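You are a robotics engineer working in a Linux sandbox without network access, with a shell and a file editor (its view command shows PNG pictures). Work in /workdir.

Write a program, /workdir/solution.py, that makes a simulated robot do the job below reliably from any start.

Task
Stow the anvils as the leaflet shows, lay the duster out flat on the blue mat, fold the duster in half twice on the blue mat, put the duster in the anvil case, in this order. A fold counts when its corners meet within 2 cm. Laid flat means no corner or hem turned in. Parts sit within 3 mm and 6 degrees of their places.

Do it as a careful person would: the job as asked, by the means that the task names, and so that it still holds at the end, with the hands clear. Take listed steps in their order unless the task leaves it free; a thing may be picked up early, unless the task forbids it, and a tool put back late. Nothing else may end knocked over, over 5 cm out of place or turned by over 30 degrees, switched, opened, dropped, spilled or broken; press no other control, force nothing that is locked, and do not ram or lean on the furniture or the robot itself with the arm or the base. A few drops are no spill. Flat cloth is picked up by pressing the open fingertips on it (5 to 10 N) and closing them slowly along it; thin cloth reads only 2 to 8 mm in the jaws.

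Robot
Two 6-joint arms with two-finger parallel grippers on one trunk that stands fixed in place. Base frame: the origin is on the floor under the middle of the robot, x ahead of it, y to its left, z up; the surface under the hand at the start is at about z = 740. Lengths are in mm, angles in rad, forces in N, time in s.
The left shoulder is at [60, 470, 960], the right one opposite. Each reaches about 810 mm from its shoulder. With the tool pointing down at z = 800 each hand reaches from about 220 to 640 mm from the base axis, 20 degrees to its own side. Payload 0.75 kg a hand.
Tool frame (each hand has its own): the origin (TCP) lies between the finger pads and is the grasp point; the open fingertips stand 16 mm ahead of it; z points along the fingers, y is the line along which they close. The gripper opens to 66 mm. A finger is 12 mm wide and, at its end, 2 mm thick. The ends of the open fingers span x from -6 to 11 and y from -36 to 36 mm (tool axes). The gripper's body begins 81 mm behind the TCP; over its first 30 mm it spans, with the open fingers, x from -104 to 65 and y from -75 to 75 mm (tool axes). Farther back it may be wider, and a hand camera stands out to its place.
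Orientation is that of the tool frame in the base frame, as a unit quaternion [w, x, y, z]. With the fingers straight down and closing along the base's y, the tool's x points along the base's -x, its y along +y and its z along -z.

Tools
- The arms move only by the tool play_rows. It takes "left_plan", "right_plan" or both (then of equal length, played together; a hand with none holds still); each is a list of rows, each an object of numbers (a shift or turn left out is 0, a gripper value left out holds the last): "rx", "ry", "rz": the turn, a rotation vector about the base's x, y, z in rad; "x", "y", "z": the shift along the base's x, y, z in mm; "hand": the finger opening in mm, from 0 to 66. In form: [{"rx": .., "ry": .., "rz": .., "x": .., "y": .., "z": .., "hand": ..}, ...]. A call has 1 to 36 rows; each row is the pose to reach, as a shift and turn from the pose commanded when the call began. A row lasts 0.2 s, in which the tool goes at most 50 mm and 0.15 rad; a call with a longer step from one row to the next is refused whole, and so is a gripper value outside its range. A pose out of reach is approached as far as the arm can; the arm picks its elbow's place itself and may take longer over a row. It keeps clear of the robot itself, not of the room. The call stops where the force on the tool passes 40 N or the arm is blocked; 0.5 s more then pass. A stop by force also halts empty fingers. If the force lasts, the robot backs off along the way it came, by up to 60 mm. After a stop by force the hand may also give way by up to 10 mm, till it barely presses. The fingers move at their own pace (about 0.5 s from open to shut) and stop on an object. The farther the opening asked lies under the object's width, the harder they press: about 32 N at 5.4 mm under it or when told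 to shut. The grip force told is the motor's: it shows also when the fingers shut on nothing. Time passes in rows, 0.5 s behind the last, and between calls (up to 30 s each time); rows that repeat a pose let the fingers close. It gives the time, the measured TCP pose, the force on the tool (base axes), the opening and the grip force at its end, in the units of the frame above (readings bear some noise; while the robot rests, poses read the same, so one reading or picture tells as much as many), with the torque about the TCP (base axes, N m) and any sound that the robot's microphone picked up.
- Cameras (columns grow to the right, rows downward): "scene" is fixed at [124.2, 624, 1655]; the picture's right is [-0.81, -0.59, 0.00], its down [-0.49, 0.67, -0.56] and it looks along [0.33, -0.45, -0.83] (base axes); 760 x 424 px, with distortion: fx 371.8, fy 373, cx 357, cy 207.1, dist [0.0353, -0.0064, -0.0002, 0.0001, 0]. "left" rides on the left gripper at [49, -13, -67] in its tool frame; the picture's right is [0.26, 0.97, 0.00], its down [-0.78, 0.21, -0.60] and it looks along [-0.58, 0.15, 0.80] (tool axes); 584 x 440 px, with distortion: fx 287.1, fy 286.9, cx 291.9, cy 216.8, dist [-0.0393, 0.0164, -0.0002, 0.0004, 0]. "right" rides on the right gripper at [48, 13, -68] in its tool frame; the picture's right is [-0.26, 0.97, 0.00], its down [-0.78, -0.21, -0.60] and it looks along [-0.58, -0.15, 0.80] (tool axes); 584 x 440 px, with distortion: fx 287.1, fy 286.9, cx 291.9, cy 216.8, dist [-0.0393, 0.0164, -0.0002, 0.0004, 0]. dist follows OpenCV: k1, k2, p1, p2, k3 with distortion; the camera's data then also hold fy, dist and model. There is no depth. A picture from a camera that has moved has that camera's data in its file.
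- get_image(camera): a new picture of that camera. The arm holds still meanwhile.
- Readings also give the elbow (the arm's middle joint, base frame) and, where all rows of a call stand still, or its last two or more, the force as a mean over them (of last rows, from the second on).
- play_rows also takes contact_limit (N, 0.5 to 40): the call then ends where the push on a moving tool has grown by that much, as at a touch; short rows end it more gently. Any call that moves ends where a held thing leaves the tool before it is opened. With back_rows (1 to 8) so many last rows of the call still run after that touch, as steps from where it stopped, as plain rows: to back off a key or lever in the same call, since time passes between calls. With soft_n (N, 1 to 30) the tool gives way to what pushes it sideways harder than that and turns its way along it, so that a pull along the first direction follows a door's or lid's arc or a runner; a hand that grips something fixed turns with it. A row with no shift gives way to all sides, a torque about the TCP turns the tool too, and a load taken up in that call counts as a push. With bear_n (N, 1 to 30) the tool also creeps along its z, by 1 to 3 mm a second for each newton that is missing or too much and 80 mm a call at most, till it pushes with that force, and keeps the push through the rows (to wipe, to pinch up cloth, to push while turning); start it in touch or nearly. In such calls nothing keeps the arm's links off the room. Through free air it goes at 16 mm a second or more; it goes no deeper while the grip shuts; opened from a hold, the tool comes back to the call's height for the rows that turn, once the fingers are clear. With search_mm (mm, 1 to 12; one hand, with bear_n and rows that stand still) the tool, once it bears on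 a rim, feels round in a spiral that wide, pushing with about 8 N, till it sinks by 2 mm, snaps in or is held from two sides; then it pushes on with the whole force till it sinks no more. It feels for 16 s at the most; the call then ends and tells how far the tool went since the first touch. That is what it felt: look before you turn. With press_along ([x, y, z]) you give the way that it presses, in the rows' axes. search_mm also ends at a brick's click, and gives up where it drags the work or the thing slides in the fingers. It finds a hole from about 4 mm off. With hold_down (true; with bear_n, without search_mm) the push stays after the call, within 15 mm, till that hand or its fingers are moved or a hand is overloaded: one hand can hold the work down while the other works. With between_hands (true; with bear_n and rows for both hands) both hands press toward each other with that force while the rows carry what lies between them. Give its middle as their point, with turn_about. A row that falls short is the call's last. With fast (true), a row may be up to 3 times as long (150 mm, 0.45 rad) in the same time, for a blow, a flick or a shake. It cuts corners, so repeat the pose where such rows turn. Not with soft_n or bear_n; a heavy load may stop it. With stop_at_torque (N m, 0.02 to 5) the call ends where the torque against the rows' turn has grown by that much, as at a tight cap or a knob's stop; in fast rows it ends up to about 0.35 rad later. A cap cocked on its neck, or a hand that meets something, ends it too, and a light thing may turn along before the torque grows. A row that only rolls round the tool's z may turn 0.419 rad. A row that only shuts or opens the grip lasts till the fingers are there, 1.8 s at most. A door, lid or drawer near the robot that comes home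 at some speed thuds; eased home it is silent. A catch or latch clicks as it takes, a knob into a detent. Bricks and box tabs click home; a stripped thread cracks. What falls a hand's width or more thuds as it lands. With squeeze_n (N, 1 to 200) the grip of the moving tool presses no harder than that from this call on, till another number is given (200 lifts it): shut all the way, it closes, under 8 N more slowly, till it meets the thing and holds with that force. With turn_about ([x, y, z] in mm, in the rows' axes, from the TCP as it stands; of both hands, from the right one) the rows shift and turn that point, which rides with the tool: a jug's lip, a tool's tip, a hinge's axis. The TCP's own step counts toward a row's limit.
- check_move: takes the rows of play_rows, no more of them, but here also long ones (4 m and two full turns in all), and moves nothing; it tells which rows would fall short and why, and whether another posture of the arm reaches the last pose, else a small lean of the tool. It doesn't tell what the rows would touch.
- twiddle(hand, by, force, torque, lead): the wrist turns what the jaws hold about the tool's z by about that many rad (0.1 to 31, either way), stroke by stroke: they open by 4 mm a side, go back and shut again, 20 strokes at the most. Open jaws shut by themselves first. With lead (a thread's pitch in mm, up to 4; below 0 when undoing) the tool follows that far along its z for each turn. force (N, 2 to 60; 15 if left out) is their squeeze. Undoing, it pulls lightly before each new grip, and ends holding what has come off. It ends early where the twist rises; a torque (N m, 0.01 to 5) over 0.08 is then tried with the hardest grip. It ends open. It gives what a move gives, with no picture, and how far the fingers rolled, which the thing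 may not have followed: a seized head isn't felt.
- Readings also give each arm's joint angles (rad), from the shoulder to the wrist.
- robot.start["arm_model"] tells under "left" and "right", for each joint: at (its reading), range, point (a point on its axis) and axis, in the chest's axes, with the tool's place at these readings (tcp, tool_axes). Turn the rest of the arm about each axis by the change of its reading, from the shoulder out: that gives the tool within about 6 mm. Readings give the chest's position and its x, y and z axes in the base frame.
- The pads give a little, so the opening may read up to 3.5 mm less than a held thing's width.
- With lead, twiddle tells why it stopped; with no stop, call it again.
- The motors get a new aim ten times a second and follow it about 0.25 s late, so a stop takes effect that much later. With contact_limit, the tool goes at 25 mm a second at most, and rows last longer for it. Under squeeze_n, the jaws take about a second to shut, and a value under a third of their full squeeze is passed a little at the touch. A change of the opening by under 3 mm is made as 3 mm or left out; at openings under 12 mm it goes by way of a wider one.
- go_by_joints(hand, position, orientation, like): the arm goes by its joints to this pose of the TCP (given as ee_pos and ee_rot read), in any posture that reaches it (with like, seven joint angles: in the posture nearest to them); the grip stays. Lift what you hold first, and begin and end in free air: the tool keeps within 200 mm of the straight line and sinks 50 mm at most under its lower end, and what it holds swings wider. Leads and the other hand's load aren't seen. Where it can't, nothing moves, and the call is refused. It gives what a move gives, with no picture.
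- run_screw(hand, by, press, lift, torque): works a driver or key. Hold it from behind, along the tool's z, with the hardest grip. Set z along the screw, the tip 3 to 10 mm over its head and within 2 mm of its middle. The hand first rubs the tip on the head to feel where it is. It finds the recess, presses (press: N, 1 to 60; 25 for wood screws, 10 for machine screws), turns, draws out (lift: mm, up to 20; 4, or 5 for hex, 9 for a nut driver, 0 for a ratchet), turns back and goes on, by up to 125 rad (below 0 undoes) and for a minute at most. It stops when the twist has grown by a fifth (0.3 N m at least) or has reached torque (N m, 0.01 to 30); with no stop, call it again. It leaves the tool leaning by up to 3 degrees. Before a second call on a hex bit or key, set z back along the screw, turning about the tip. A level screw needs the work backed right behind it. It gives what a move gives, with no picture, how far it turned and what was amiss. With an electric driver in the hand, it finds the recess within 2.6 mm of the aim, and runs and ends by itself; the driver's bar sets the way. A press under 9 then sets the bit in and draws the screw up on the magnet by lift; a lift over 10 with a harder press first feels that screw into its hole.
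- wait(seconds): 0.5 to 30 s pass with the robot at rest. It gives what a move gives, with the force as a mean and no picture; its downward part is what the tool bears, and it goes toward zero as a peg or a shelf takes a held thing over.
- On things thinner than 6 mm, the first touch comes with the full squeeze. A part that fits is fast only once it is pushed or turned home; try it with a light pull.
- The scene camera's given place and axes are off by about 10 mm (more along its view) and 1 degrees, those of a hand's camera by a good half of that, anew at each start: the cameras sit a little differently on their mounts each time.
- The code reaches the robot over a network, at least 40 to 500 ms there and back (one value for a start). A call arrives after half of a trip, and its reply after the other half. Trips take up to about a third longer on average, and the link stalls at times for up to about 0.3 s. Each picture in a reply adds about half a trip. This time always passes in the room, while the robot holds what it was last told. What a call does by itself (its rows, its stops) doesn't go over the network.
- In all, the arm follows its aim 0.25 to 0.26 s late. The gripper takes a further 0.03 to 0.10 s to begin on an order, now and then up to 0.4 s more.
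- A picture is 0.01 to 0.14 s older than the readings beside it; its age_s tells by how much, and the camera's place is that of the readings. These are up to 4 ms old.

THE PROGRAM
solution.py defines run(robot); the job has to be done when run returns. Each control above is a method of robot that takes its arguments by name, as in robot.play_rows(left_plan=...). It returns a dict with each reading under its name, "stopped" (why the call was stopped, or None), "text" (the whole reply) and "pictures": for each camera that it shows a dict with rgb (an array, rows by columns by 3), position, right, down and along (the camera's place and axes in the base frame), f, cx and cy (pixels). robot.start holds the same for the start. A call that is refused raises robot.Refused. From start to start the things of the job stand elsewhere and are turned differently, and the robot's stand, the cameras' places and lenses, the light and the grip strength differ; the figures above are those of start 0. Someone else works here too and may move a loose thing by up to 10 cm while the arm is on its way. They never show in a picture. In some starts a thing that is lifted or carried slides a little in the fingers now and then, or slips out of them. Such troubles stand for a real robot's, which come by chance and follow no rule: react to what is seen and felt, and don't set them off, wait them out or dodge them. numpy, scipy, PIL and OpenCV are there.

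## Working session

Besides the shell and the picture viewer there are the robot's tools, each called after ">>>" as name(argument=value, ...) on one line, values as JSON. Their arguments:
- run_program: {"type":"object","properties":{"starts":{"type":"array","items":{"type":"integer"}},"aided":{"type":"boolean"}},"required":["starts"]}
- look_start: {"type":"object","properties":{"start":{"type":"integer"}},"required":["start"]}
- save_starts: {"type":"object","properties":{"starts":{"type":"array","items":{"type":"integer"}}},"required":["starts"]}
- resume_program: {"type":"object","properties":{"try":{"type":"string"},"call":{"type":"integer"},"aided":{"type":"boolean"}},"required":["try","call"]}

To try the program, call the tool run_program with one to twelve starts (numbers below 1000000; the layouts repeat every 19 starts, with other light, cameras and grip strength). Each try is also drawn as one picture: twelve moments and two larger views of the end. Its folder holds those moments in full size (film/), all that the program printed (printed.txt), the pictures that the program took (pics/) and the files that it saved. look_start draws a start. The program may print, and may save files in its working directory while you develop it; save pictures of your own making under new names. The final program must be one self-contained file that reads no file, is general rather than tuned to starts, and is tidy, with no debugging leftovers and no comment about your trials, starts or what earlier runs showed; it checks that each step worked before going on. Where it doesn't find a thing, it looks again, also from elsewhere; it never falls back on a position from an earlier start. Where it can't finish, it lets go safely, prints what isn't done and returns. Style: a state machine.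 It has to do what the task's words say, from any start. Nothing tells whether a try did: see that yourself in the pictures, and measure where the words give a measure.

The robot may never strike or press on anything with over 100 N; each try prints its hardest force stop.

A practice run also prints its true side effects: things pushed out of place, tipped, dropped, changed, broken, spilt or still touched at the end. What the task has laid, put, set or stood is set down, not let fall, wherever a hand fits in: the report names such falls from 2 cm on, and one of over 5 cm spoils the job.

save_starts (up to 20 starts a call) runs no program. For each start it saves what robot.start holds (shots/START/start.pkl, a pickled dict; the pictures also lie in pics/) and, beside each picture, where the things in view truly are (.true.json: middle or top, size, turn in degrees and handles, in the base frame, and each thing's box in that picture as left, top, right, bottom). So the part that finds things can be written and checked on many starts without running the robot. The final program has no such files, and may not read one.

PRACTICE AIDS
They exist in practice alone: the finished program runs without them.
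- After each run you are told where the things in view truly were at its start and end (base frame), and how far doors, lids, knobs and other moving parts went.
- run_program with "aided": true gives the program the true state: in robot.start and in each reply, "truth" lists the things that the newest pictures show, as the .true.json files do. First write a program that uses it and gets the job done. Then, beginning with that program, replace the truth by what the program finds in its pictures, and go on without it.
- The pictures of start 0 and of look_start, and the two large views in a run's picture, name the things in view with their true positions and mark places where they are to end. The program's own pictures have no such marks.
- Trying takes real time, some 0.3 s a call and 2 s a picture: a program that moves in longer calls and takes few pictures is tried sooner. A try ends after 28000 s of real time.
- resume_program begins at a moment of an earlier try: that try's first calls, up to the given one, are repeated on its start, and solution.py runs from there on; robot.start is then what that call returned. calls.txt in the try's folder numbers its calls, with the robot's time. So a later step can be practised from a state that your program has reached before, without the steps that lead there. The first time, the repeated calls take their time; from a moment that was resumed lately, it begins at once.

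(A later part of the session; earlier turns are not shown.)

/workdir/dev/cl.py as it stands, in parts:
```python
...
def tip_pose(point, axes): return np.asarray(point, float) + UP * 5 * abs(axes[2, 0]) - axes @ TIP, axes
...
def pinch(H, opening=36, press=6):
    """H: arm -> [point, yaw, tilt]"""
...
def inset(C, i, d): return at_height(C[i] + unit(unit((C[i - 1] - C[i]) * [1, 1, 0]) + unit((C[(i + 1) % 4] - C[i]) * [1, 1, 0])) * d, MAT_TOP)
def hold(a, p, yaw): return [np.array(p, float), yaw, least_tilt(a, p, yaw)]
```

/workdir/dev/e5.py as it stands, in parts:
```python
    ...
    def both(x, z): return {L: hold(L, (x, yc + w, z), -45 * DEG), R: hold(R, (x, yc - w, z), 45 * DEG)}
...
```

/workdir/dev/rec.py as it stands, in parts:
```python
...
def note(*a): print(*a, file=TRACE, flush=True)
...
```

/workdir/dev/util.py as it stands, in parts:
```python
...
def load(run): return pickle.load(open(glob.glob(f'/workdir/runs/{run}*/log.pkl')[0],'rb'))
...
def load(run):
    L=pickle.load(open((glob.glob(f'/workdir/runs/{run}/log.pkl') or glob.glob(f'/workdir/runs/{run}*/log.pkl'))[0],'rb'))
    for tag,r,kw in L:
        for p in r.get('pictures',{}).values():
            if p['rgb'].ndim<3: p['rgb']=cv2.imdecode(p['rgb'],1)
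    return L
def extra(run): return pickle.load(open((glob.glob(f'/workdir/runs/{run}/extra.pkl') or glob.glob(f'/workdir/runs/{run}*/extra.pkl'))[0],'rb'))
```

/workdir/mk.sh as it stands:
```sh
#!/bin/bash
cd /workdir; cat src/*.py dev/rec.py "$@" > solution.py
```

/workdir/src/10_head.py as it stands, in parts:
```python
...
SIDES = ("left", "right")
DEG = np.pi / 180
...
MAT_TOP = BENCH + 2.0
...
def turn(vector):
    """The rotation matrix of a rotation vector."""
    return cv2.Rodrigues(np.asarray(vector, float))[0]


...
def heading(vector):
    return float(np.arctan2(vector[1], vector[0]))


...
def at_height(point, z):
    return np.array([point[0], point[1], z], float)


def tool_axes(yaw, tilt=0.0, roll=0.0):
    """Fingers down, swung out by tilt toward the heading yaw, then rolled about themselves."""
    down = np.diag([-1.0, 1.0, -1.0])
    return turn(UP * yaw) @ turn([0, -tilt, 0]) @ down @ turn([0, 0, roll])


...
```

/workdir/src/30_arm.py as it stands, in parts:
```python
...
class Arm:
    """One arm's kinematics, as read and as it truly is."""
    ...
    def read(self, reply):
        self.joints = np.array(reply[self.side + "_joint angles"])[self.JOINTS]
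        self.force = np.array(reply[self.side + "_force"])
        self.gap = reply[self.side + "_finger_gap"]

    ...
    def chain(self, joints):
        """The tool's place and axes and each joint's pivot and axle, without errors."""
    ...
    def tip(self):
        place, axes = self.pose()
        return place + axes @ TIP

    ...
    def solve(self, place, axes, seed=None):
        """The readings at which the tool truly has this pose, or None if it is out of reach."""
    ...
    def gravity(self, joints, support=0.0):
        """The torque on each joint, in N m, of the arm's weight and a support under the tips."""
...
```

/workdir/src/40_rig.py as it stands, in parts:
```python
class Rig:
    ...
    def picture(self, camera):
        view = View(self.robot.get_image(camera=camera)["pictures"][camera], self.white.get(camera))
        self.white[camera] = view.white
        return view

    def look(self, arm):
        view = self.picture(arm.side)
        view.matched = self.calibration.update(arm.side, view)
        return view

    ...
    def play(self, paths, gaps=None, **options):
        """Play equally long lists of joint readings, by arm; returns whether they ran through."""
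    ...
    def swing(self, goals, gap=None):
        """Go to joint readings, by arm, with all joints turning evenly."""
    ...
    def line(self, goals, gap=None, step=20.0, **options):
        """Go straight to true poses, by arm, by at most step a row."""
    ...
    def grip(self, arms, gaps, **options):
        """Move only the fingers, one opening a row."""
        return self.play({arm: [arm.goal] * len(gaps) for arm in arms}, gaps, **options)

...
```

```bash
cd /workdir && cat src/30_arm.py src/40_rig.py
```

```text
# ---------------------------------------------------------------- the arms


class Arm:
    """One arm's kinematics, as read and as it truly is."""

    JOINTS = [0, 1, 3, 4, 5, 6]
    # Spread of the errors: joint zeros, tool shift and turn, base shift and turn, two links.
    SPREAD = np.r_[
        0.01, 0.01, 0.01, 0.045, 0.045, 0.05, [1.0] * 3, [0.005] * 3,
        6.0, 4.0, 4.0, 0.006, 0.008, 0.01, 0.8, 0.8,
    ]  # fmt: skip
    # How far each joint gives under gravity (rad per N m), and how far friction makes it trail.
    SAG = np.array([0.0, 2.75, 2.5, 25.0, 8.0, 0.0]) * 1e-3
    DRAG = np.array([3.0, 2.7, 8.0, 3.0, 3.5, 3.0]) * 1e-3
    DRAG_BY_LOAD = np.array([0.0, 1.67, 0.0, 0.0, 0.0, 0.0]) * 1e-3

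    def __init__(self, side, start, errors):
        model = start["arm_model"][side]
        chest = np.round(start["chest position"])
        self.side = side
        self.errors = errors
        self.zero = np.array(model["at"])[self.JOINTS]
        self.limits = np.array(model["range"])[self.JOINTS]
        self.pivots = np.array(model["point"])[self.JOINTS] + chest
        self.axles = unit(np.array(model["axis"])[self.JOINTS])
        self.tcp = np.array(model["tcp"]) + chest
        self.tool = turn(turn_of(np.array(model["tool_axes"]).T))
        self.shoulder = self.pivots[1]
        self.read(start)
        self.lose_aim()

    def read(self, reply):
        self.joints = np.array(reply[self.side + "_joint angles"])[self.JOINTS]
        self.force = np.array(reply[self.side + "_force"])
        self.gap = reply[self.side + "_finger_gap"]

    def lose_aim(self):
        """Reckon the commanded pose from the readings, when no call has told it."""
        self.goal = self.joints.copy()
        self.way = np.zeros(6)
        self.trim = np.zeros(6)
        self.press = 0.0
        self.aim = self.chain(self.joints - self.SAG * self.gravity(self.joints))[:2]
        self.aim_known = False

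    def chain(self, joints):
        """The tool's place and axes and each joint's pivot and axle, without errors."""
        axes, shift, pivots, axles = np.eye(3), np.zeros(3), [], []
        for pivot, axle, angle in zip(self.pivots, self.axles, joints - self.zero):
            pivots.append(axes @ pivot + shift)
            axles.append(axes @ axle)
            axes = axes @ turn(axle * angle)
            shift = pivots[-1] - axes @ pivot
        return axes @ self.tcp + shift, axes @ self.tool, np.array(pivots), np.array(axles)

    def true_chain(self, joints):
        errors = self.errors
        place, axes, pivots, axles = self.chain(joints + errors[:6])
        links = unit(pivots[[2, 4]] - pivots[[1, 2]])
        place = place + errors[18:20] @ links + axes @ errors[6:9]
        lean = turn(errors[15:18])
        shift = self.shoulder + errors[12:15] - lean @ self.shoulder
        axes = lean @ axes @ turn(errors[9:12])
        return lean @ place + shift, axes, pivots @ lean.T + shift, axles @ lean.T

    def pose(self, joints=None):
        """Where the tool truly is, at the present or at given readings."""
        return self.true_chain(self.joints if joints is None else joints)[:2]

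    def tip(self):
        place, axes = self.pose()
        return place + axes @ TIP

    def error_slopes(self, point):
        """How each error shifts a point that rides on the tool, and turns the tool."""
        place, axes, pivots, axles = self.true_chain(self.joints)

        def about(ways, centre):
            return np.c_[np.cross(ways, point - centre), ways]

        def along(ways):
            return np.c_[ways, np.zeros_like(ways)]

        links = unit(pivots[[2, 4]] - pivots[[1, 2]])
        return np.vstack(
            [about(axles, pivots), along(axes.T), about(axes.T, place), along(np.eye(3)),
             about(np.eye(3), self.shoulder), along(links)]
        ).T  # fmt: skip

    def bearing(self, point):
        return heading(np.asarray(point)[:2] - self.shoulder[:2])

    def distance(self, point):
        return length(np.asarray(point)[:2] - self.shoulder[:2])

    def solve(self, place, axes, seed=None):
        """The readings at which the tool truly has this pose, or None if it is out of reach."""
        if seed is None:
            swing = self.bearing(place)
            roll = wrap(heading(np.cross(axes[:, 1], UP)) - swing)
            sign = self.axles[0, 2]
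            seed = [sign * swing, 0.4, 1.5, 0.0, 1.1, -sign * roll]
        joints = np.array(seed, float)
        for _ in range(40):
            here, now, pivots, axles = self.true_chain(joints)
            miss = np.r_[place - here, 250 * turn_of(axes @ now.T)]
            if length(miss) < 0.03:
                return joints
            slopes = np.c_[np.cross(axles, here - pivots), 250 * axles]
            step = np.linalg.solve(slopes @ slopes.T + 20 * np.eye(6), slopes @ miss)
            joints += step * min(1.0, 0.35 / abs(step).max())
            joints = np.clip(joints, self.limits[:, 0] + 0.06, self.limits[:, 1] - 0.06)
        return None

    @staticmethod
    def at_ease(joints):
        """Whether a posture keeps clear of the stretched elbow and the straight wrist."""
        return joints is not None and joints[2] > 0.55 and joints[4] > 0.25 and abs(joints[3]) < 2.2

    def gravity(self, joints, support=0.0):
        """The torque on each joint, in N m, of the arm's weight and a support under the tips."""
        place, axes, pivots, axles = self.chain(joints)
        centres = np.array(
            [pivots[1], 0.3 * pivots[1] + 0.7 * pivots[2], pivots[2:4].mean(axis=0),
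             pivots[3:5].mean(axis=0), pivots[4:6].mean(axis=0), place - axes @ [12, 0, 105]]
        )  # fmt: skip
        pull = -9.81e-3 * np.array([0.0, 0.8, 0.33, 0.41, 0.12, 0.6])
        levers = np.array([pull[j:] @ (centres[j:] - pivots[j]) for j in range(6)])
        levers += 1e-3 * support * (place + axes @ TIP - pivots)
        return (np.cross(levers, UP) * axles).sum(axis=1)

    def command(self, joints):
        """Make these readings the goal; the pose to command leads it by sag and friction."""
        self.way = np.clip(self.way + (joints - self.goal) / 0.001, -1, 1)
        self.goal = joints
        load = self.gravity(joints, self.press)
        lead = (self.DRAG + self.DRAG_BY_LOAD * abs(load)) * self.way - self.SAG * load
        return self.chain(joints + lead + self.trim)[:2]


class Calibration:
    """Learns the arms' errors and the places of mat and case from the edges in each picture."""

    def __init__(self, start):
        size = len(Arm.SPREAD)
        self.state = np.zeros(2 * size + 6)
        self.part = {"left": slice(0, size), "right": slice(size, 2 * size)}
        self.part.update(mat=slice(2 * size, 2 * size + 3), case=slice(2 * size + 3, None))
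        self.spread = np.diag(np.r_[Arm.SPREAD, Arm.SPREAD, np.ones(6)] ** 2)
        self.arms = {side: Arm(side, start, self.state[self.part[side]]) for side in SIDES}
        self.mat = self.state[self.part["mat"]]
        self.case = self.state[self.part["case"]]
        self.empty_holes = list(HOLE_Y)
        self.mounts = {}

    def set_place(self, name, place):
        """Begin anew with a rough place of the mat or the case."""
        part = self.part[name]
        self.state[part] = place
        self.spread[part, :] = self.spread[:, part] = 0
        self.spread[part, part] = np.diag([20.0, 20.0, 0.06]) ** 2

    def fit_mount(self, side, view):
        """Find how the camera sits on its gripper, from the open fingers in its picture."""
        arm = self.arms[side]
        tcp, axes = arm.chain(arm.joints)[:2]
        told = view.place, view.axes
        place = view.place = axes.T @ (view.place - tcp)
        axes = view.axes = axes.T @ view.axes
        prior = np.diag(np.r_[[5.0] * 3, [0.007] * 3] ** -2.0)
        edges = finger_edges(arm.gap)
        for reach, spread in ((60, 20), (25, 6), (10, 2), (4, 0.8), (3, 0.5)):
            found, pixels, normals = view.find(edges, reach)
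            for _ in range(5):
                misses, _, slopes = view.misses(edges.points[found], pixels, normals)
                weighted = slopes.T * weights(misses, spread)
                off = np.r_[view.place - place, turn_of(view.axes @ axes.T)]
                step = np.linalg.solve(weighted @ slopes + prior, weighted @ misses - prior @ off)
                view.place, view.axes = view.place + step[:3], turn(step[3:]) @ view.axes
        share = (abs(misses) < 0.7).sum() / len(found)
        if side not in self.mounts or share > self.mounts[side][2]:
            self.mounts[side] = (view.place, view.axes, share)
        view.place, view.axes = told

    def set_camera(self, side, view, slack=np.zeros(6)):
        """Give a view its camera's and its tool's true pose."""
        offset, mount, _ = self.mounts[side]
        place, axes = self.arms[side].pose()
        view.place = place + axes @ offset + slack[:3]
        axes = turn(slack[3:]) @ axes
        view.axes = axes @ mount
        view.tool = (view.place - axes @ offset, axes)

    def landmarks(self, view):
        """The edges of mat and case in the base frame, by the name of the thing."""
        for name, place in (("mat", self.mat), ("case", self.case)):
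            eye = to_own(place, view.place)
            edges = mat_edges(eye) if name == "mat" else case_edges(eye, self.empty_holes)
            own = edges.points
            edges.points, edges.ways = to_base(place, own), to_base((0, 0, place[2]), edges.ways)
            yield name, own, edges

    def update(self, side, view):
        """Fit the state to a picture, coarse to fine; returns how many edge points match."""
        arm, size = self.arms[side], len(self.state)
        self.set_camera(side, view)
        view.fingers |= finger_mask(view, arm.gap)
        before = np.r_[self.state, np.zeros(6)]
        spread = np.diag(np.r_[np.zeros(size), [0.5] * 3, [0.0015] * 3] ** 2)
        spread[:size, :size] = self.spread
        spread[self.part[side], self.part[side]] += np.diag(0.01 * Arm.SPREAD) ** 2
        prior = np.linalg.inv(spread)
        slack = np.zeros(6)
        for reach, blur in ((50, 14), (25, 5), (8, 2), (4, 0.8), (3, 0.6)):
            matches = []
            for name, own, edges in self.landmarks(view):
                found, pixels, normals = view.find(edges, reach)
                matches.append((self.part[name], own[found], pixels, normals))
            for _ in range(4):
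                rows, misses = [], []
                by_errors = arm.error_slopes(view.place)
                for part, own, pixels, normals in matches:
                    place = self.state[part]
                    points = to_base(place, own)
                    miss, by_point, by_camera = view.misses(points, pixels, normals)
                    row = np.zeros((len(miss), size))
                    row[:, self.part[side]] = by_camera @ by_errors
                    swing = np.cross(points - at_height(place, 0), by_point)[:, 2]
                    row[:, part] = np.c_[by_point[:, :2], swing]
                    rows.append(np.c_[row, by_camera])
                    misses.append(miss)
                rows, misses = np.vstack(rows), np.concatenate(misses)
                weighted = rows.T * weights(misses, blur)
                sureness = weighted @ rows + prior
                off = np.r_[self.state, slack] - before
                step = np.linalg.solve(sureness, weighted @ misses - prior @ off)
                self.state += step[:size]
                slack += step[size:]
                self.set_camera(side, view, slack)
        matched = int((abs(misses) < 1.0).sum())
        if matched >= 25:
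            self.spread = np.linalg.inv(sureness)[:size, :size]
        else:
            self.state[:] = before[:size]
            self.set_camera(side, view)
        return matched


class Rig:
    """Moves the hands to true poses and takes calibrated pictures."""

    def __init__(self, robot):
        self.robot = robot
        self.calibration = Calibration(robot.start)
        self.arms = self.calibration.arms
        self.white = {}

    def picture(self, camera):
        view = View(self.robot.get_image(camera=camera)["pictures"][camera], self.white.get(camera))
        self.white[camera] = view.white
        return view

    def look(self, arm):
        view = self.picture(arm.side)
        view.matched = self.calibration.update(arm.side, view)
        return view

    def take(self, reply):
        for arm in self.arms.values():
            arm.read(reply)
        return reply

    def wait(self, seconds):
        self.take(self.robot.wait(seconds=seconds))

    def play(self, paths, gaps=None, **options):
        """Play equally long lists of joint readings, by arm; returns whether they ran through."""
        count = len(next(iter(paths.values())))
        for first in range(0, count, 36):
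            plans, aims = {}, {}
            for arm, path in paths.items():
                rows = plans[arm.side + "_plan"] = []
                for index in range(first, min(count, first + 36)):
                    place, axes = aims[arm] = arm.command(path[index])
                    change = np.r_[place - arm.aim[0], turn_of(axes @ arm.aim[1].T)]
                    rows.append(dict(zip(("x", "y", "z", "rx", "ry", "rz"), change.tolist())))
                    if gaps is not None:
                        rows[-1]["hand"] = float(np.broadcast_to(gaps, count)[index])
            reply = self.take(self.robot.play_rows(**plans, **options))
            if reply["stopped"] or "out of reach" in reply["text"]:
                for arm in paths:
                    arm.lose_aim()
                return False
            for arm in paths:
                arm.aim = aims[arm]
        return True

    @staticmethod
    def shares(rows):
        """How much of a move is done after each row: steady, then easing to a stop."""
        steps = np.r_[np.ones(max(0, int(np.ceil(rows - 1.0)))), 0.65, 0.3, 0.1]
        return np.cumsum(steps) / steps.sum()

    def swing(self, goals, gap=None):
        """Go to joint readings, by arm, with all joints turning evenly."""
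        rows = 0.0
        for arm, joints in goals.items():
            poses = [arm.pose(between) for between in np.linspace(arm.goal, joints, 9)]
            for (here, now), (there, then) in zip(poses, poses[1:]):
                rows = max(rows, 8 * length(there - here) / 38, 8 * length(turn_of(then @ now.T)) / 0.12)
        shares = np.r_[0.3 / max(rows, 1.0) * 0.6, self.shares(rows)]
        paths = {arm: arm.goal + np.outer(shares, goals[arm] - arm.goal) for arm in goals}
        return self.play(paths, gap)

    def line(self, goals, gap=None, step=20.0, **options):
        """Go straight to true poses, by arm, by at most step a row."""
        starts = {arm: arm.pose(arm.goal) for arm in goals}
        turns = {arm: turn_of(goals[arm][1] @ starts[arm][1].T) for arm in goals}
        rows = max(
            max(length(goals[arm][0] - starts[arm][0]) / step, length(turns[arm]) / 0.08)
            for arm in goals
        )
        poses = {
            arm: [(place + (goals[arm][0] - place) * share, turn(turns[arm] * share) @ axes)
                  for share in self.shares(rows)]
            for arm, (place, axes) in starts.items()
        }  # fmt: skip
        return self.follow(poses, gap, **options)

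    def follow(self, poses, gaps=None, **options):
        """Play equally long lists of true poses, by arm."""
        paths = {}
        for arm in poses:
            path = [arm.goal]
            for pose in poses[arm]:
                path.append(arm.solve(*pose, seed=path[-1]))
                if path[-1] is None:
                    raise GiveUp(f"a pose is out of the {arm.side} arm's reach")
            paths[arm] = path[1:]
        return self.play(paths, gaps, **options)

    def settle(self, goals, within=1.5, tries=2):
        """Work off what the joints still lack of true poses close by."""
        for _ in range(tries):
            paths = {}
            for arm, (place, axes) in goals.items():
                joints = arm.solve(place, axes, seed=arm.goal)
                if joints is None or length(arm.pose()[0] - place) < within:
                    continue
                arm.trim += 0.6 * np.clip(arm.goal - arm.joints, -0.02, 0.02)
                lack = joints - arm.joints
                arm.way = np.where(abs(lack) > 0.001, np.sign(lack), arm.way)
                arm.goal = joints
                paths[arm] = [joints]
            if not paths or not self.play(paths):
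                break

    def grip(self, arms, gaps, **options):
        """Move only the fingers, one opening a row."""
        return self.play({arm: [arm.goal] * len(gaps) for arm in arms}, gaps, **options)

    def take_aim(self, arm, joints):
        """Go to readings in free air by an absolute command, so that the command is known."""
        arm.trim[:] = 0
        place, axes = arm.command(joints)
        reply = self.robot.go_by_joints(
            hand=arm.side,
            position=place.tolist(),
            orientation=np.roll(Rotation.from_matrix(axes).as_quat(), 1).tolist(),
            like=np.insert(joints, 2, 0.0).tolist(),
        )
        arm.aim, arm.aim_known = (place, axes), True
        if self.take(reply)["stopped"]:
            arm.lose_aim()
```

```bash
cd /workdir && cat dev/rec.py dev/setup.py dev/cl.py dev/e5.py dev/util.py show.py; cat runs/007_start13/trace.txt
```

```text
import pickle, time, traceback
np.set_printoptions(suppress=True, linewidth=200, precision=1)
TRACE = open('trace.txt', 'w')
def note(*a): print(*a, file=TRACE, flush=True)
class Recorder:
    def __init__(s, robot):
        s._r = robot; s.start = robot.start; s.Refused = robot.Refused; s.last = robot.start
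        s.log = [('start', s.pack(robot.start), {})]; s.extra = {}; s.things = {}; s.keep(robot.start)
    def keep(s, r):
        for t in r.get('truth') or []: s.things[t['name']] = t
    def pack(s, r):
        r = dict(r)
        r['pictures'] = {c: {**p, 'rgb': cv2.imencode('.png', p['rgb'])[1]} for c, p in r.get('pictures', {}).items()}
        return r
    def __getattr__(s, name):
        def call(**kw):
            r = getattr(s._r, name)(**kw); s.last = r; s.keep(r)
            s.log.append((name, s.pack(r), kw))
            odd = [l for l in r['text'].split('\n') if not l.startswith(('left_', 'right_', 'chest', 'clock', 'taken')) and 'joints allow' not in l]
            if odd or r['stopped']: note('  [%d]' % (len(s.log) - 1), name, r['stopped'], odd)
            return r
        return call
    def n(s): return len(s.log) - 1
    def save(s):
        pickle.dump(s.log, open('log.pkl', 'wb')); pickle.dump(s.extra, open('extra.pkl', 'wb'))
REC = None
_update = Calibration.update
def _update2(self, side, view, *a, **k):
    m = _update(self, side, view, *a, **k)
    REC.extra[REC.n()] = dict(side=side, place=view.place, axes=view.axes, tool=view.tool, white=view.white, gap=self.arms[side].gap, matched=m,
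                              state=self.state.copy(), spread=self.spread.copy(), mounts=dict(self.mounts), joints=self.arms[side].joints.copy(), holes=list(self.empty_holes),
                              arms={s: dict(aim=a.aim, goal=a.goal.copy(), way=a.way.copy(), trim=a.trim.copy(), aim_known=a.aim_known) for s, a in self.arms.items()})
    return m
Calibration.update = _update2
def run(robot):
    global REC
    REC = Recorder(robot); t = time.time()
    try: main(REC)
    except Exception: note(traceback.format_exc()); print(traceback.format_exc()[-600:])
    finally: REC.save(); print('real %.0f s, cpu %.0f s' % (time.time() - t, time.process_time()))

def setup(robot):
    rig = Rig(robot); cal = rig.calibration
    views = []
    for c in ('left', 'right', 'scene'):
        v = View(robot.start['pictures'][c]); rig.white[c] = v.white; views.append(v)
        if c != 'scene': cal.fit_mount(c, v)
    mat, s1 = locate(views, [(BLUE, MAT_TOP, -MAT_HALF, MAT_HALF, MAT_HALF)])
    case, s2 = locate(views, [(FELT, FELT_TOP, -130, 56, 95), (WOOD, BLOCK_TOP, BLOCK_FRONT, CASE_BACK, CASE_HALF)])
    note('rough', mat * [1, 1, 57], s1, case * [1, 1, 57], s2, [m[2] for m in cal.mounts.values()])
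    cal.set_place('mat', mat); cal.set_place('case', case)
    for c, v in zip(SIDES, views): note(c, cal.update(c, v), cal.mat * [1, 1, 57], cal.case * [1, 1, 57])
    return rig

import os
def begin(robot, resume=None):
    """dev: fresh start or resume from a saved calibration"""
    global rig, cal, L, R, TM
    if resume:
        rig = Rig(type('X', (), {'start': resume['start']})); rig.robot = robot; cal = rig.calibration
        cal.state[:] = resume['state']; cal.spread = resume['spread']; cal.mounts = resume['mounts']; rig.white = resume['white']; cal.empty_holes = resume['holes']
        rig.wait(0.5)
        for s, d in resume['arms'].items():
            for k, v in d.items(): setattr(rig.arms[s], k, v)
        robot.keep(resume['start']); robot.keep(robot.last)
        L, R = rig.arms['left'], rig.arms['right']
    else:
        rig = setup(robot); cal = rig.calibration
        L, R = rig.arms['left'], rig.arms['right']
        for arm in (L, R):
            rig.take_aim(arm, arm.solve(np.array([330, cal.mat[1] * 0.5 + 230 * np.sign(arm.shoulder[1]), 1100.]), tool_axes(-0.4 * np.sign(arm.shoulder[1]), -0.2))); rig.look(arm)
        for arm in (L, R):
            home = arm.goal; sg = np.sign(arm.shoulder[1])
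            p = np.array([540, cal.mat[1] * 0.6 + 100 * sg, 900.])
            rig.swing({arm: arm.solve(p, tool_axes(0.1 * sg, 0.5))}); rig.look(arm)
            rig.swing({arm: home})
    TM = np.array([*robot.things['blue mat']['top'][:2], 0])
def mine(p): return to_base(cal.mat, np.array(p, float) - TM)
def duster(tag=''):
    t = REC.things['duster']; C = mine(t['own_corners'])
    note('[%d]' % REC.n(), tag, 'duster', C.round().astype(int).tolist(), t['top_z'], t['lies_open'], 'gaps', L.gap, R.gap, {k: v for k, v in t.items() if k not in ('name', 'centre', 'own_corners', 'top_z', 'lies_open', 'box', 'corners')})
    return C
def tip_pose(point, axes): return np.asarray(point, float) + UP * 5 * abs(axes[2, 0]) - axes @ TIP, axes
def least_tilt(arm, point, yaw):
    for tilt in np.arange(0, 61, 3) * DEG:
        q = arm.solve(*tip_pose(point, tool_axes(yaw, tilt)))
        if arm.at_ease(q) and q[2] > 0.65: return tilt
    raise GiveUp(f'reach {arm.side} {point} {yaw}')
def park(arms):
    rig.swing({a: a.solve(np.array([300, cal.mat[1] * 0.5 + 260 * np.sign(a.shoulder[1]), 1050.]), tool_axes(-0.85 * np.sign(a.shoulder[1]), -0.05)) for a in arms}, gap=OPEN)
def shots(tag):
    park((L, R)); rig.look(L); rig.look(R); return duster(tag)
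def pinch(H, opening=36, press=6):
    """H: arm -> [point, yaw, tilt]"""
    P = lambda z: {a: tip_pose(at_height(p, MAT_TOP + z), tool_axes(y, t)) for a, (p, y, t) in H.items()}
    rig.swing({a: a.solve(*g) for a, g in P(60).items()}, gap=opening)
    rig.line(P(8))
    for a in H: a.press = press
    rig.line(P(-1), step=5)
    for a in H: note('   press', a.side, a.tip(), H[a][0], np.degrees(H[a][1:]), a.force)
    rig.grip(H, list(np.arange(opening - 5, 3, -5)) + [0, 0])
    for a in H: a.press = 0; note('   shut', a.side, a.tip(), a.gap, a.force)
def carry(H, *stages, step=20):
    poses = {a: [] for a in H}
    pts = {a: np.array([np.r_[h[a][0], h[a][1], h[a][2]] for h in (H,) + stages]) for a in H}
    d = np.max([np.maximum(length(np.diff(p[:, :3], axis=0)) / step, length(np.diff(p[:, 3:], axis=0)) / 0.09) for p in pts.values()], axis=0)
    s = np.r_[0, np.cumsum(d)]
    for t in rig.shares(s[-1]) * s[-1]:
        for a in H:
            x = np.array([np.interp(t, s, pts[a][:, k]) for k in range(5)]); poses[a].append(tip_pose(x[:3], tool_axes(*x[3:])))
    rig.follow(poses)
    return stages[-1]
def moved(H, d): return {a: [p + np.array(d, float), y, t] for a, (p, y, t) in H.items()}
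def release(H, opening=30, away=(0, 0, 60)):
    rig.grip(H, [10, 20, opening])
    carry(H, moved(H, away))
def inset(C, i, d): return at_height(C[i] + unit(unit((C[i - 1] - C[i]) * [1, 1, 0]) + unit((C[(i + 1) % 4] - C[i]) * [1, 1, 0])) * d, MAT_TOP)
def hold(a, p, yaw): return [np.array(p, float), yaw, least_tilt(a, p, yaw)]
def main(robot):
    begin(robot); C = shots('start')
    if L.distance(C[3]) > 690:
        g = inset(C, 3, 22); yaw = 45 * DEG
        H = {R: hold(R, g, yaw)}; pinch(H); rig.picture('right')
        x = np.clip(g[0], 350, 430); e = np.array([x, 470 - np.sqrt(690**2 - (x - 60)**2), MAT_TOP + 10])
        H = carry(H, moved(H, (0, 0, 15)), {R: hold(R, e, yaw)}); duster('dragged')
        release(H); C = shots('released')
    a, d = inset(C, 3, 22), inset(C, 0, 22)
    H = {L: hold(L, a, -55 * DEG), R: hold(R, d, 45 * DEG)}; pinch(H); rig.picture('left'); rig.picture('right')
    w = min(length(a - d), 250) / 2; yc = np.clip(0, cal.mat[1] - 45, cal.mat[1] + 45)
    def both(x, z): return {L: hold(L, (x, yc + w, z), -45 * DEG), R: hold(R, (x, yc - w, z), 45 * DEG)}
    H = carry(H, moved(H, (0, 30, 50)), both(400, 1040), both(600, 1030)); duster('hang'); rig.picture('scene'); rig.picture('left')
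    H = carry(H, both(585, 970), both(480, 860), both(380, 780), both(315, 748)); duster('laid'); rig.picture('left')
    release(H); shots('released'); rig.picture('scene')
import pickle,cv2,numpy as np,glob,json,sys
def load(run): return pickle.load(open(glob.glob(f'/workdir/runs/{run}*/log.pkl')[0],'rb'))
def pics(log,cam=None):
    out=[]
    for tag,r,cmd in log:
        for c,p in r.get('pictures',{}).items():
            if cam in(None,c): out.append((tag,c,p,r))
    return out
def sheet(ims,name,cols=3,labels=None,scale=1):
    ims=[cv2.resize(np.ascontiguousarray(i),None,fx=scale,fy=scale,interpolation=cv2.INTER_CUBIC if scale>1 else cv2.INTER_AREA) for i in ims]
    h=max(i.shape[0] for i in ims); w=max(i.shape[1] for i in ims)
    rows=(len(ims)+cols-1)//cols
    S=np.zeros((rows*h,cols*w,3),np.uint8)
    for k,i in enumerate(ims):
        if i.ndim==2: i=np.dstack([i]*3)
        y,x=k//cols*h,k%cols*w
        S[y:y+i.shape[0],x:x+i.shape[1]]=i[:,:,::-1]
        cv2.putText(S,str(labels[k] if labels else k),(x+5,y+18),0,0.55,(255,0,255),2)
    cv2.imwrite(name,S)
def load(run):
    L=pickle.load(open((glob.glob(f'/workdir/runs/{run}/log.pkl') or glob.glob(f'/workdir/runs/{run}*/log.pkl'))[0],'rb'))
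    for tag,r,kw in L:
        for p in r.get('pictures',{}).values():
            if p['rgb'].ndim<3: p['rgb']=cv2.imdecode(p['rgb'],1)
    return L
def extra(run): return pickle.load(open((glob.glob(f'/workdir/runs/{run}/extra.pkl') or glob.glob(f'/workdir/runs/{run}*/extra.pkl'))[0],'rb'))
import sys; sys.path.insert(0,'/workdir/dev')
from util import *
# show.py scale cols run[:from[:to[:cam]]] ...
ims=[];lab=[]
for a in sys.argv[3:]:
    a=a.split(':'); L=load(a[0])
    if len(a)>1 and ',' in a[1]: sel=[int(x) for x in a[1].split(',') if x]
    else: sel=range(int(a[1]) if len(a)>1 else 1,min(len(L),int(a[2])+1 if len(a)>2 else 9999))
    for n in sel:
        for c,p in L[n][1].get('pictures',{}).items():
            if len(a)>3 and c!=a[3]: continue
            im=p['rgb']
            if c=='scene':
                X=np.array([450,0,800])-p['position']; u=p['cx']+p['f']*(X@p['right'])/(X@p['along']); v=p['cy']+p['f']*(X@p['down'])/(X@p['along']); s=p['f']/(X@p['along'])*1.6
                im=cv2.warpAffine(im,np.array([[s,0,u-292*s],[0,s,v-220*s]]),(584,440),flags=cv2.WARP_INVERSE_MAP|cv2.INTER_CUBIC)
            ims.append(im); lab.append(f"{a[0].split('start')[-1]}:{n}{c[0]}")
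sheet(ims,'/workdir/tmp/a.png',int(sys.argv[2]),lab,float(sys.argv[1]))
rough [468. -74.   0.] 1.7574069499969482 [505.4 251.7  -5. ] 0.9292877808245207 [np.float64(0.9375), np.float64(1.0)]
left 300 [476.3 -75.   -1.7] [526.5 244.2  -1.6]
right 154 [479.3 -76.5  -1.5] [528.2 242.9  -1.5]
[13] start duster [[352, -521, 733], [616, -519, 637], [716, -351, 741], [450, -258, 745]] 745.0 0.88 gaps 65.9 65.9 {}
   press right [ 456.7 -278.9  743.1] [ 459.5 -277.5  742. ] [45.  0.] [-3.2 -0.7 14.3]
   shut right [ 455.3 -277.6  742.9] 7.1 [-6.3 -3.6 16.1]
[19] dragged duster [[268, -315, 741], [501, -471, 742], [655, -234, 743], [437, -106, 755]] 768.0 1.0 gaps 65.9 2.1 {}
[24] released duster [[268, -315, 741], [502, -470, 742], [655, -234, 743], [426, -93, 743]] 755.0 1.0 gaps 65.9 65.9 {}
   press left [ 430.3 -116.   746.8] [ 430.6 -114.9  742. ] [-55.  33.] [-5.2  7.1  8.2]
   press right [ 287.9 -313.6  741.9] [ 290.1 -310.6  742. ] [45.  0.] [-1.8 -2.  13.4]
   shut left [ 430.4 -118.6  746.9] 0.0 [-4.2  7.1  6.5]
   shut right [ 291.2 -313.9  742.1] 5.0 [-1.  -2.2 17. ]
[31] hang duster [[595, -158, 1027], [611, -98, 795], [525, -202, 743], [594, -95, 826]] 1053.0 0.14 gaps 0.0 2.1 {}
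[34] laid duster [[306, -158, 746], [555, -119, 753], [526, -198, 744], [552, -87, 743]] 782.0 0.28 gaps 0.0 2.1 {}
[40] released duster [[303, -155, 745], [556, -118, 752], [526, -198, 744], [551, -87, 743]] 780.0 0.29 gaps 65.9 65.9 {}
```

```bash
cd /workdir && python3 show.py 0.6 5 007_start13
```

```text
(no output)
```

View /workdir/tmp/a.png

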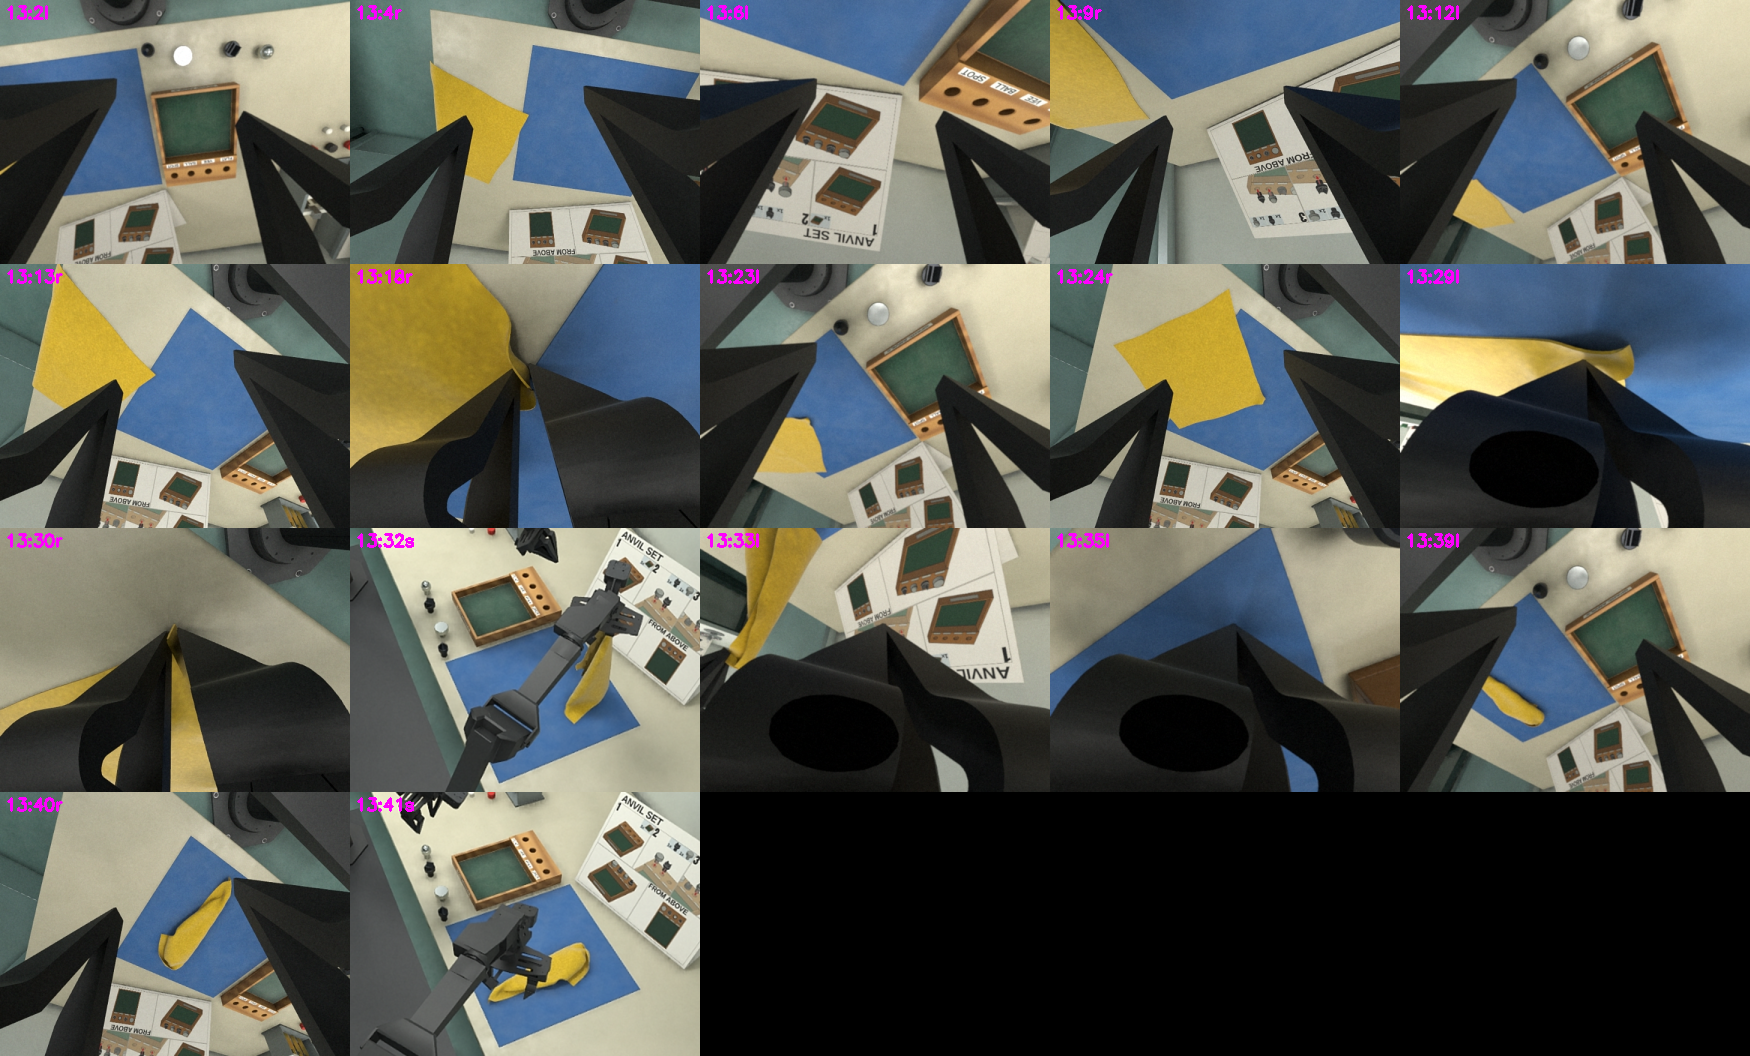

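```bash
cd /workdir && cat > tmp/f1.py <<'E'
import sys; sys.path.insert(0,'dev')
from util import *
exec(''.join(open(f).read() for f in sorted(glob.glob('src/*.py'))))
np.set_printoptions(suppress=True, linewidth=200, precision=2)
D=[]
for run in ['007_start13','006_start3','006_start6']:
    L=load(run); st=L[0][1]
    arms={s:Arm(s,st,np.zeros(20)) for s in SIDES}; known={s:None for s in SIDES}
    for n,(name,r,kw) in enumerate(L[1:],1):
        if name=='go_by_joints':
            known[kw['hand']]=(np.array(kw['position']),Rotation.from_quat(np.roll(kw['orientation'],-1)).as_matrix())
        elif name=='play_rows':
            for s in SIDES:
                if s+'_plan' in kw and known[s] is not None:
                    row=kw[s+'_plan'][-1]
                    known[s]=(known[s][0]+[row.get(k,0) for k in 'xyz'],turn([row.get(k,0) for k in('rx','ry','rz')])@known[s][1])
                    if r['stopped'] or 'out of reach' in r['text'] or 'bear_n' in kw: known[s]=None
        else: continue
        for s in SIDES:
            if known[s] is None or not (s+'_plan' in kw or kw.get('hand')==s): continue
            a=arms[s]; a.read(r); qc=a.solve(*known[s],seed=a.joints)
            if qc is None: continue
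            p,ax,piv,axl=a.chain(a.joints); F=a.force; M=np.array(r[s+'_moment'])
            tau=(axl*(np.cross((p-piv)*1e-3,F)+M)).sum(1)
            D.append((run,n,s,qc-a.joints,tau,a.gravity(a.joints),a.joints,F,known[s][0],a))
E=np.array([d[3] for d in D]);T=np.array([d[4] for d in D]);G=np.array([d[5] for d in D])
print(len(D)); P=np.zeros_like(E)
for j in range(6):
    A=np.c_[T[:,j],G[:,j]]; c=np.linalg.lstsq(A,E[:,j],rcond=1e-6)[0]; P[:,j]=A@c
    print(j,c*1e3,'res',np.std(E[:,j]-A@c)*1e3,'raw',np.std(E[:,j]+Arm.SAG[j]*G[:,j])*1e3,'tau sd',T[:,j].std(),np.median(abs(T[:,j])))
err=np.array([d[9].chain(d[6]+p)[0]-d[8] for d,p in zip(D,P)]); print(err.std(0),err.mean(0))
for d in D:
    if d[0]=='007_start13' and 13<d[1]<30: print(d[1],d[2],d[3]*1e3,d[4],d[5][1:3],d[7])
E
python3 tmp/f1.py
```

```text
381
0 [-0.49  0.  ] res 3.277842829886278 raw 3.286904581909826 tau sd 0.48585199706593607 0.2489915028818687
1 [-5.2  -2.15] res 13.063318730268 raw 14.489670151182304 tau sd 1.1809546069075731 0.674471312154063
2 [-2.74 -2.48] res 4.166761779532922 raw 8.239118616791616 tau sd 2.5942421622548473 2.6560742221744964
3 [ -4.88 -27.25] res 4.360658793329458 raw 4.400914108691252 tau sd 0.11266641223431385 0.07161848045968691
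4 [ 0.73 -4.32] res 4.912790605125234 raw 5.077931729483846 tau sd 1.7652079975044697 1.7315659326917778
5 [  21.46 -255.77] res 5.120888695571328 raw 5.329383147549621 tau sd 0.047290469552302726 0.03968217774052198
[1.39 1.56 7.64] [-0.01  0.18 -0.03]
14 right [ -4.49  -5.42 -12.42   1.43  -5.24   1.04] [ 0.09  0.35  2.71 -0.04  1.89 -0.01] [6.89 2.89] [-7.4 -3.4  2.4]
15 right [-3.66 -5.45 -0.65  1.52 -1.5  -3.01] [ 0.02 -1.96 -1.55 -0.   -0.19 -0.03] [7.07 2.61] [2.1 1.  4. ]
16 right [ -1.53   5.39  -1.53   1.61 -14.86   2.96] [ 0.37 -5.3  -1.4   0.28  1.06 -0.03] [7.07 2.57] [-3.2 -0.7 14.3]
17 right [ -4.53   6.38  -4.51  -1.42 -12.88  -1.04] [-0.21 -5.35 -0.21 -0.05  1.79  0.  ] [7.06 2.56] [-6.3 -3.6 16.1]
19 right [  4.48  -4.48 -18.84  -0.19   7.89   3.7 ] [0.37 1.03 3.4  0.17 2.1  0.03] [8.18 3.03] [-8.9 -7.5  1.9]
20 right [  3.48  -4.48 -18.84  -0.19   7.89   0.7 ] [-0.26 -0.24  1.93 -0.05  1.62  0.  ] [8.18 3.03] [-5.3 -5.8  3.5]
21 right [  2.36 -37.13 -11.69   1.18  -2.25  -1.24] [ 0.23  2.74  0.73  0.02 -0.75 -0.02] [8.05 3.25] [ 1.5  2.  -6.4]
22 left [  1.56 -18.81  -6.28   2.12   6.46   4.25] [ 0.01  0.03 -2.43  0.01 -1.85 -0.  ] [4.59 3.47] [ 5.9 -6.1  1.6]
22 right [ -4.89 -16.45  -8.1   -1.79   8.74  -7.86] [ 0.19  0.22 -2.28  0.18 -1.83 -0.  ] [3.59 3.49] [6.3 5.3 1. ]
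25 left [  1.38 -10.84  -9.15  -1.69 -12.17   1.37] [-0.54  0.02  2.74 -0.    2.62  0.07] [9.46 3.73] [-8.4 14.3  3.7]
25 right [-0.09 -3.44  0.06 -1.79 -3.57  4.16] [ 0.24 -1.19 -1.34 -0.01 -0.14 -0.08] [4.1  2.22] [1.2 1.5 4.1]
26 left [  1.39  -7.55 -15.34   0.81  -5.02   2.23] [-0.56  1.29  3.5  -0.03  2.74  0.04] [9.52 3.64] [-8.5 14.5  3.2]
26 right [ 2.56  3.88 -4.2  -5.38 -3.68  4.99] [ 0.13 -1.37 -1.28 -0.02 -0.15 -0.03] [4.46 1.68] [1.4 1.4 4.4]
27 left [ 1.39  0.71 -9.17 -0.69 -4.79  1.17] [ 0.41 -3.6  -0.53  0.11  0.88 -0.03] [9.53 3.63] [-5.2  7.1  8.2]
27 right [ 2.86  6.21 -2.46  2.83 -9.68 -3.2 ] [-0.29 -2.97 -0.28 -0.03  0.77  0.11] [4.52 1.58] [-1.8 -2.  13.4]
28 left [ 0.38 -3.22 -5.25 -4.73  6.22  5.21] [-0.23 -3.03 -0.53 -0.11  0.47 -0.04] [9.54 3.63] [-4.2  7.1  6.5]
28 right [ 9.83  6.18 -0.4   4.81 -2.71 -5.21] [-0.4  -4.25 -1.17 -0.09  0.51  0.04] [4.54 1.59] [-1.  -2.2 17. ]
```

```bash
cd /workdir && python3 - <<'E'
s=open('dev/cl.py').read()
s=s.replace("""            p = np.array([540, cal.mat[1] * 0.6 + 100 * sg, 900.])
            rig.swing({arm: arm.solve(p, tool_axes(0.1 * sg, 0.5))}); rig.look(arm)
""","""            p = np.array([450, cal.mat[1] * 0.3 + 120 * sg, 920.])
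            rig.swing({arm: arm.solve(p, tool_axes(-0.1 * sg, 0.15))}); rig.look(arm)
""")
a=s.index('def pinch'); b=s.index('def carry')
s=s[:a]+'''def pinch(H, opening=36, press=8, above=60, z0=0):
    """H: arm -> [point, yaw, tilt]"""
    P = lambda z: {a: tip_pose(at_height(h[0], MAT_TOP + z), tool_axes(*h[1:])) for a, h in H.items()}
    rig.swing({a: a.solve(*g) for a, g in P(above).items()}, gap=opening)
    rig.line(P(14 + z0)); free = {a: np.clip(a.force[2], 2, 5) for a in H}
    for a in H: a.press = press - 2
    rig.line(P(z0), step=5)
    for k in range(3):
        for a in H: note('   press', a.side, a.tip(), H[a][0], np.degrees(H[a][1:]), a.force, free[a], a.press)
        weak = [a for a in H if a.force[2] - free[a] < press - 1]
        if not weak: break
        for a in weak: a.press += press + 1 - (a.force[2] - free[a])
        rig.play({a: [a.goal] for a in weak})
    rig.grip(H, list(np.arange(opening - 5, 3, -5)) + [0, 0])
    for a in H: a.press = 0; note('   shut', a.side, a.tip(), a.gap, a.force)
    return all(a.gap > 0.8 for a in H)
'''+s[b:]
s=s.replace("np.r_[h[a][0], h[a][1], h[a][2]]","np.r_[h[a][0], (list(h[a][1:]) + [0])[:3]]").replace("for k in range(5)]); poses","for k in range(6)]); poses")
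s=s.replace("{a: [p + np.array(d, float), y, t] for a, (p, y, t) in H.items()}","{a: [h[0] + np.array(d, float), *h[1:]] for a, h in H.items()}")
open('dev/cl.py','w').write(s)
s=open('dev/e5.py').read()
s=s.replace("; pinch(H); rig.picture('left'); rig.picture('right')","; ok = pinch(H); rig.picture('left'); rig.picture('right')\n    if not ok: return")
s=s.replace("def both(x, z): return {L: hold(L, (x, yc + w, z), -45 * DEG), R: hold(R, (x, yc - w, z), 45 * DEG)}","def both(x, z): return {L: hold(L, (x, yc + w, z), -55 * DEG - rot), R: hold(R, (x, yc - w, z), 45 * DEG)}")
s=s.replace("    a, d = inset(C, 3, 22), inset(C, 0, 22)\n","    a, d = inset(C, 3, 25), inset(C, 0, 25); rot = heading(a - d) - 90 * DEG\n").replace("R: hold(R, d, 45 * DEG)}; ok","R: hold(R, d, 45 * DEG + rot)}; ok")
open('dev/e5.py','w').write(s)
E
cat > dev/res.py <<'E'
import sys,base64,zlib; sys.path.insert(0,'/workdir/dev')
from util import *
L=load(sys.argv[1]); X=extra(sys.argv[1]); n=int(sys.argv[2]); d=dict(X[n])
st=dict(X.get('start') or L[0][1]); st.pop('pictures',None); d['start']=st
d['white']={**X.get('white',{}),**{x['side']:x['white'] for k,x in X.items() if isinstance(k,int)}}
open('/workdir/tmp/resume.py','w').write('\nimport base64, zlib\nRESUME = pickle.loads(zlib.decompress(base64.b64decode(%r)))\n'%base64.b64encode(zlib.compress(pickle.dumps(d))))
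E
sed -i "s/        robot.keep(resume\['start'\]); robot.keep(robot.last)/        robot.keep(resume['start']); robot.keep(robot.last); robot.extra.update(start=resume['start'], white=resume['white'])/" dev/cl.py
./mk.sh dev/setup.py dev/cl.py dev/e5.py; cat dev/e5.py
```

```text
def main(robot):
    begin(robot); C = shots('start')
    if L.distance(C[3]) > 690:
        g = inset(C, 3, 22); yaw = 45 * DEG
        H = {R: hold(R, g, yaw)}; pinch(H); rig.picture('right')
        x = np.clip(g[0], 350, 430); e = np.array([x, 470 - np.sqrt(690**2 - (x - 60)**2), MAT_TOP + 10])
        H = carry(H, moved(H, (0, 0, 15)), {R: hold(R, e, yaw)}); duster('dragged')
        release(H); C = shots('released')
    a, d = inset(C, 3, 25), inset(C, 0, 25); rot = heading(a - d) - 90 * DEG
    H = {L: hold(L, a, -55 * DEG), R: hold(R, d, 45 * DEG + rot)}; ok = pinch(H); rig.picture('left'); rig.picture('right')
    if not ok: return
    w = min(length(a - d), 250) / 2; yc = np.clip(0, cal.mat[1] - 45, cal.mat[1] + 45)
    def both(x, z): return {L: hold(L, (x, yc + w, z), -55 * DEG - rot), R: hold(R, (x, yc - w, z), 45 * DEG)}
    H = carry(H, moved(H, (0, 30, 50)), both(400, 1040), both(600, 1030)); duster('hang'); rig.picture('scene'); rig.picture('left')
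    H = carry(H, both(585, 970), both(480, 860), both(380, 780), both(315, 748)); duster('laid'); rig.picture('left')
    release(H); shots('released'); rig.picture('scene')
```

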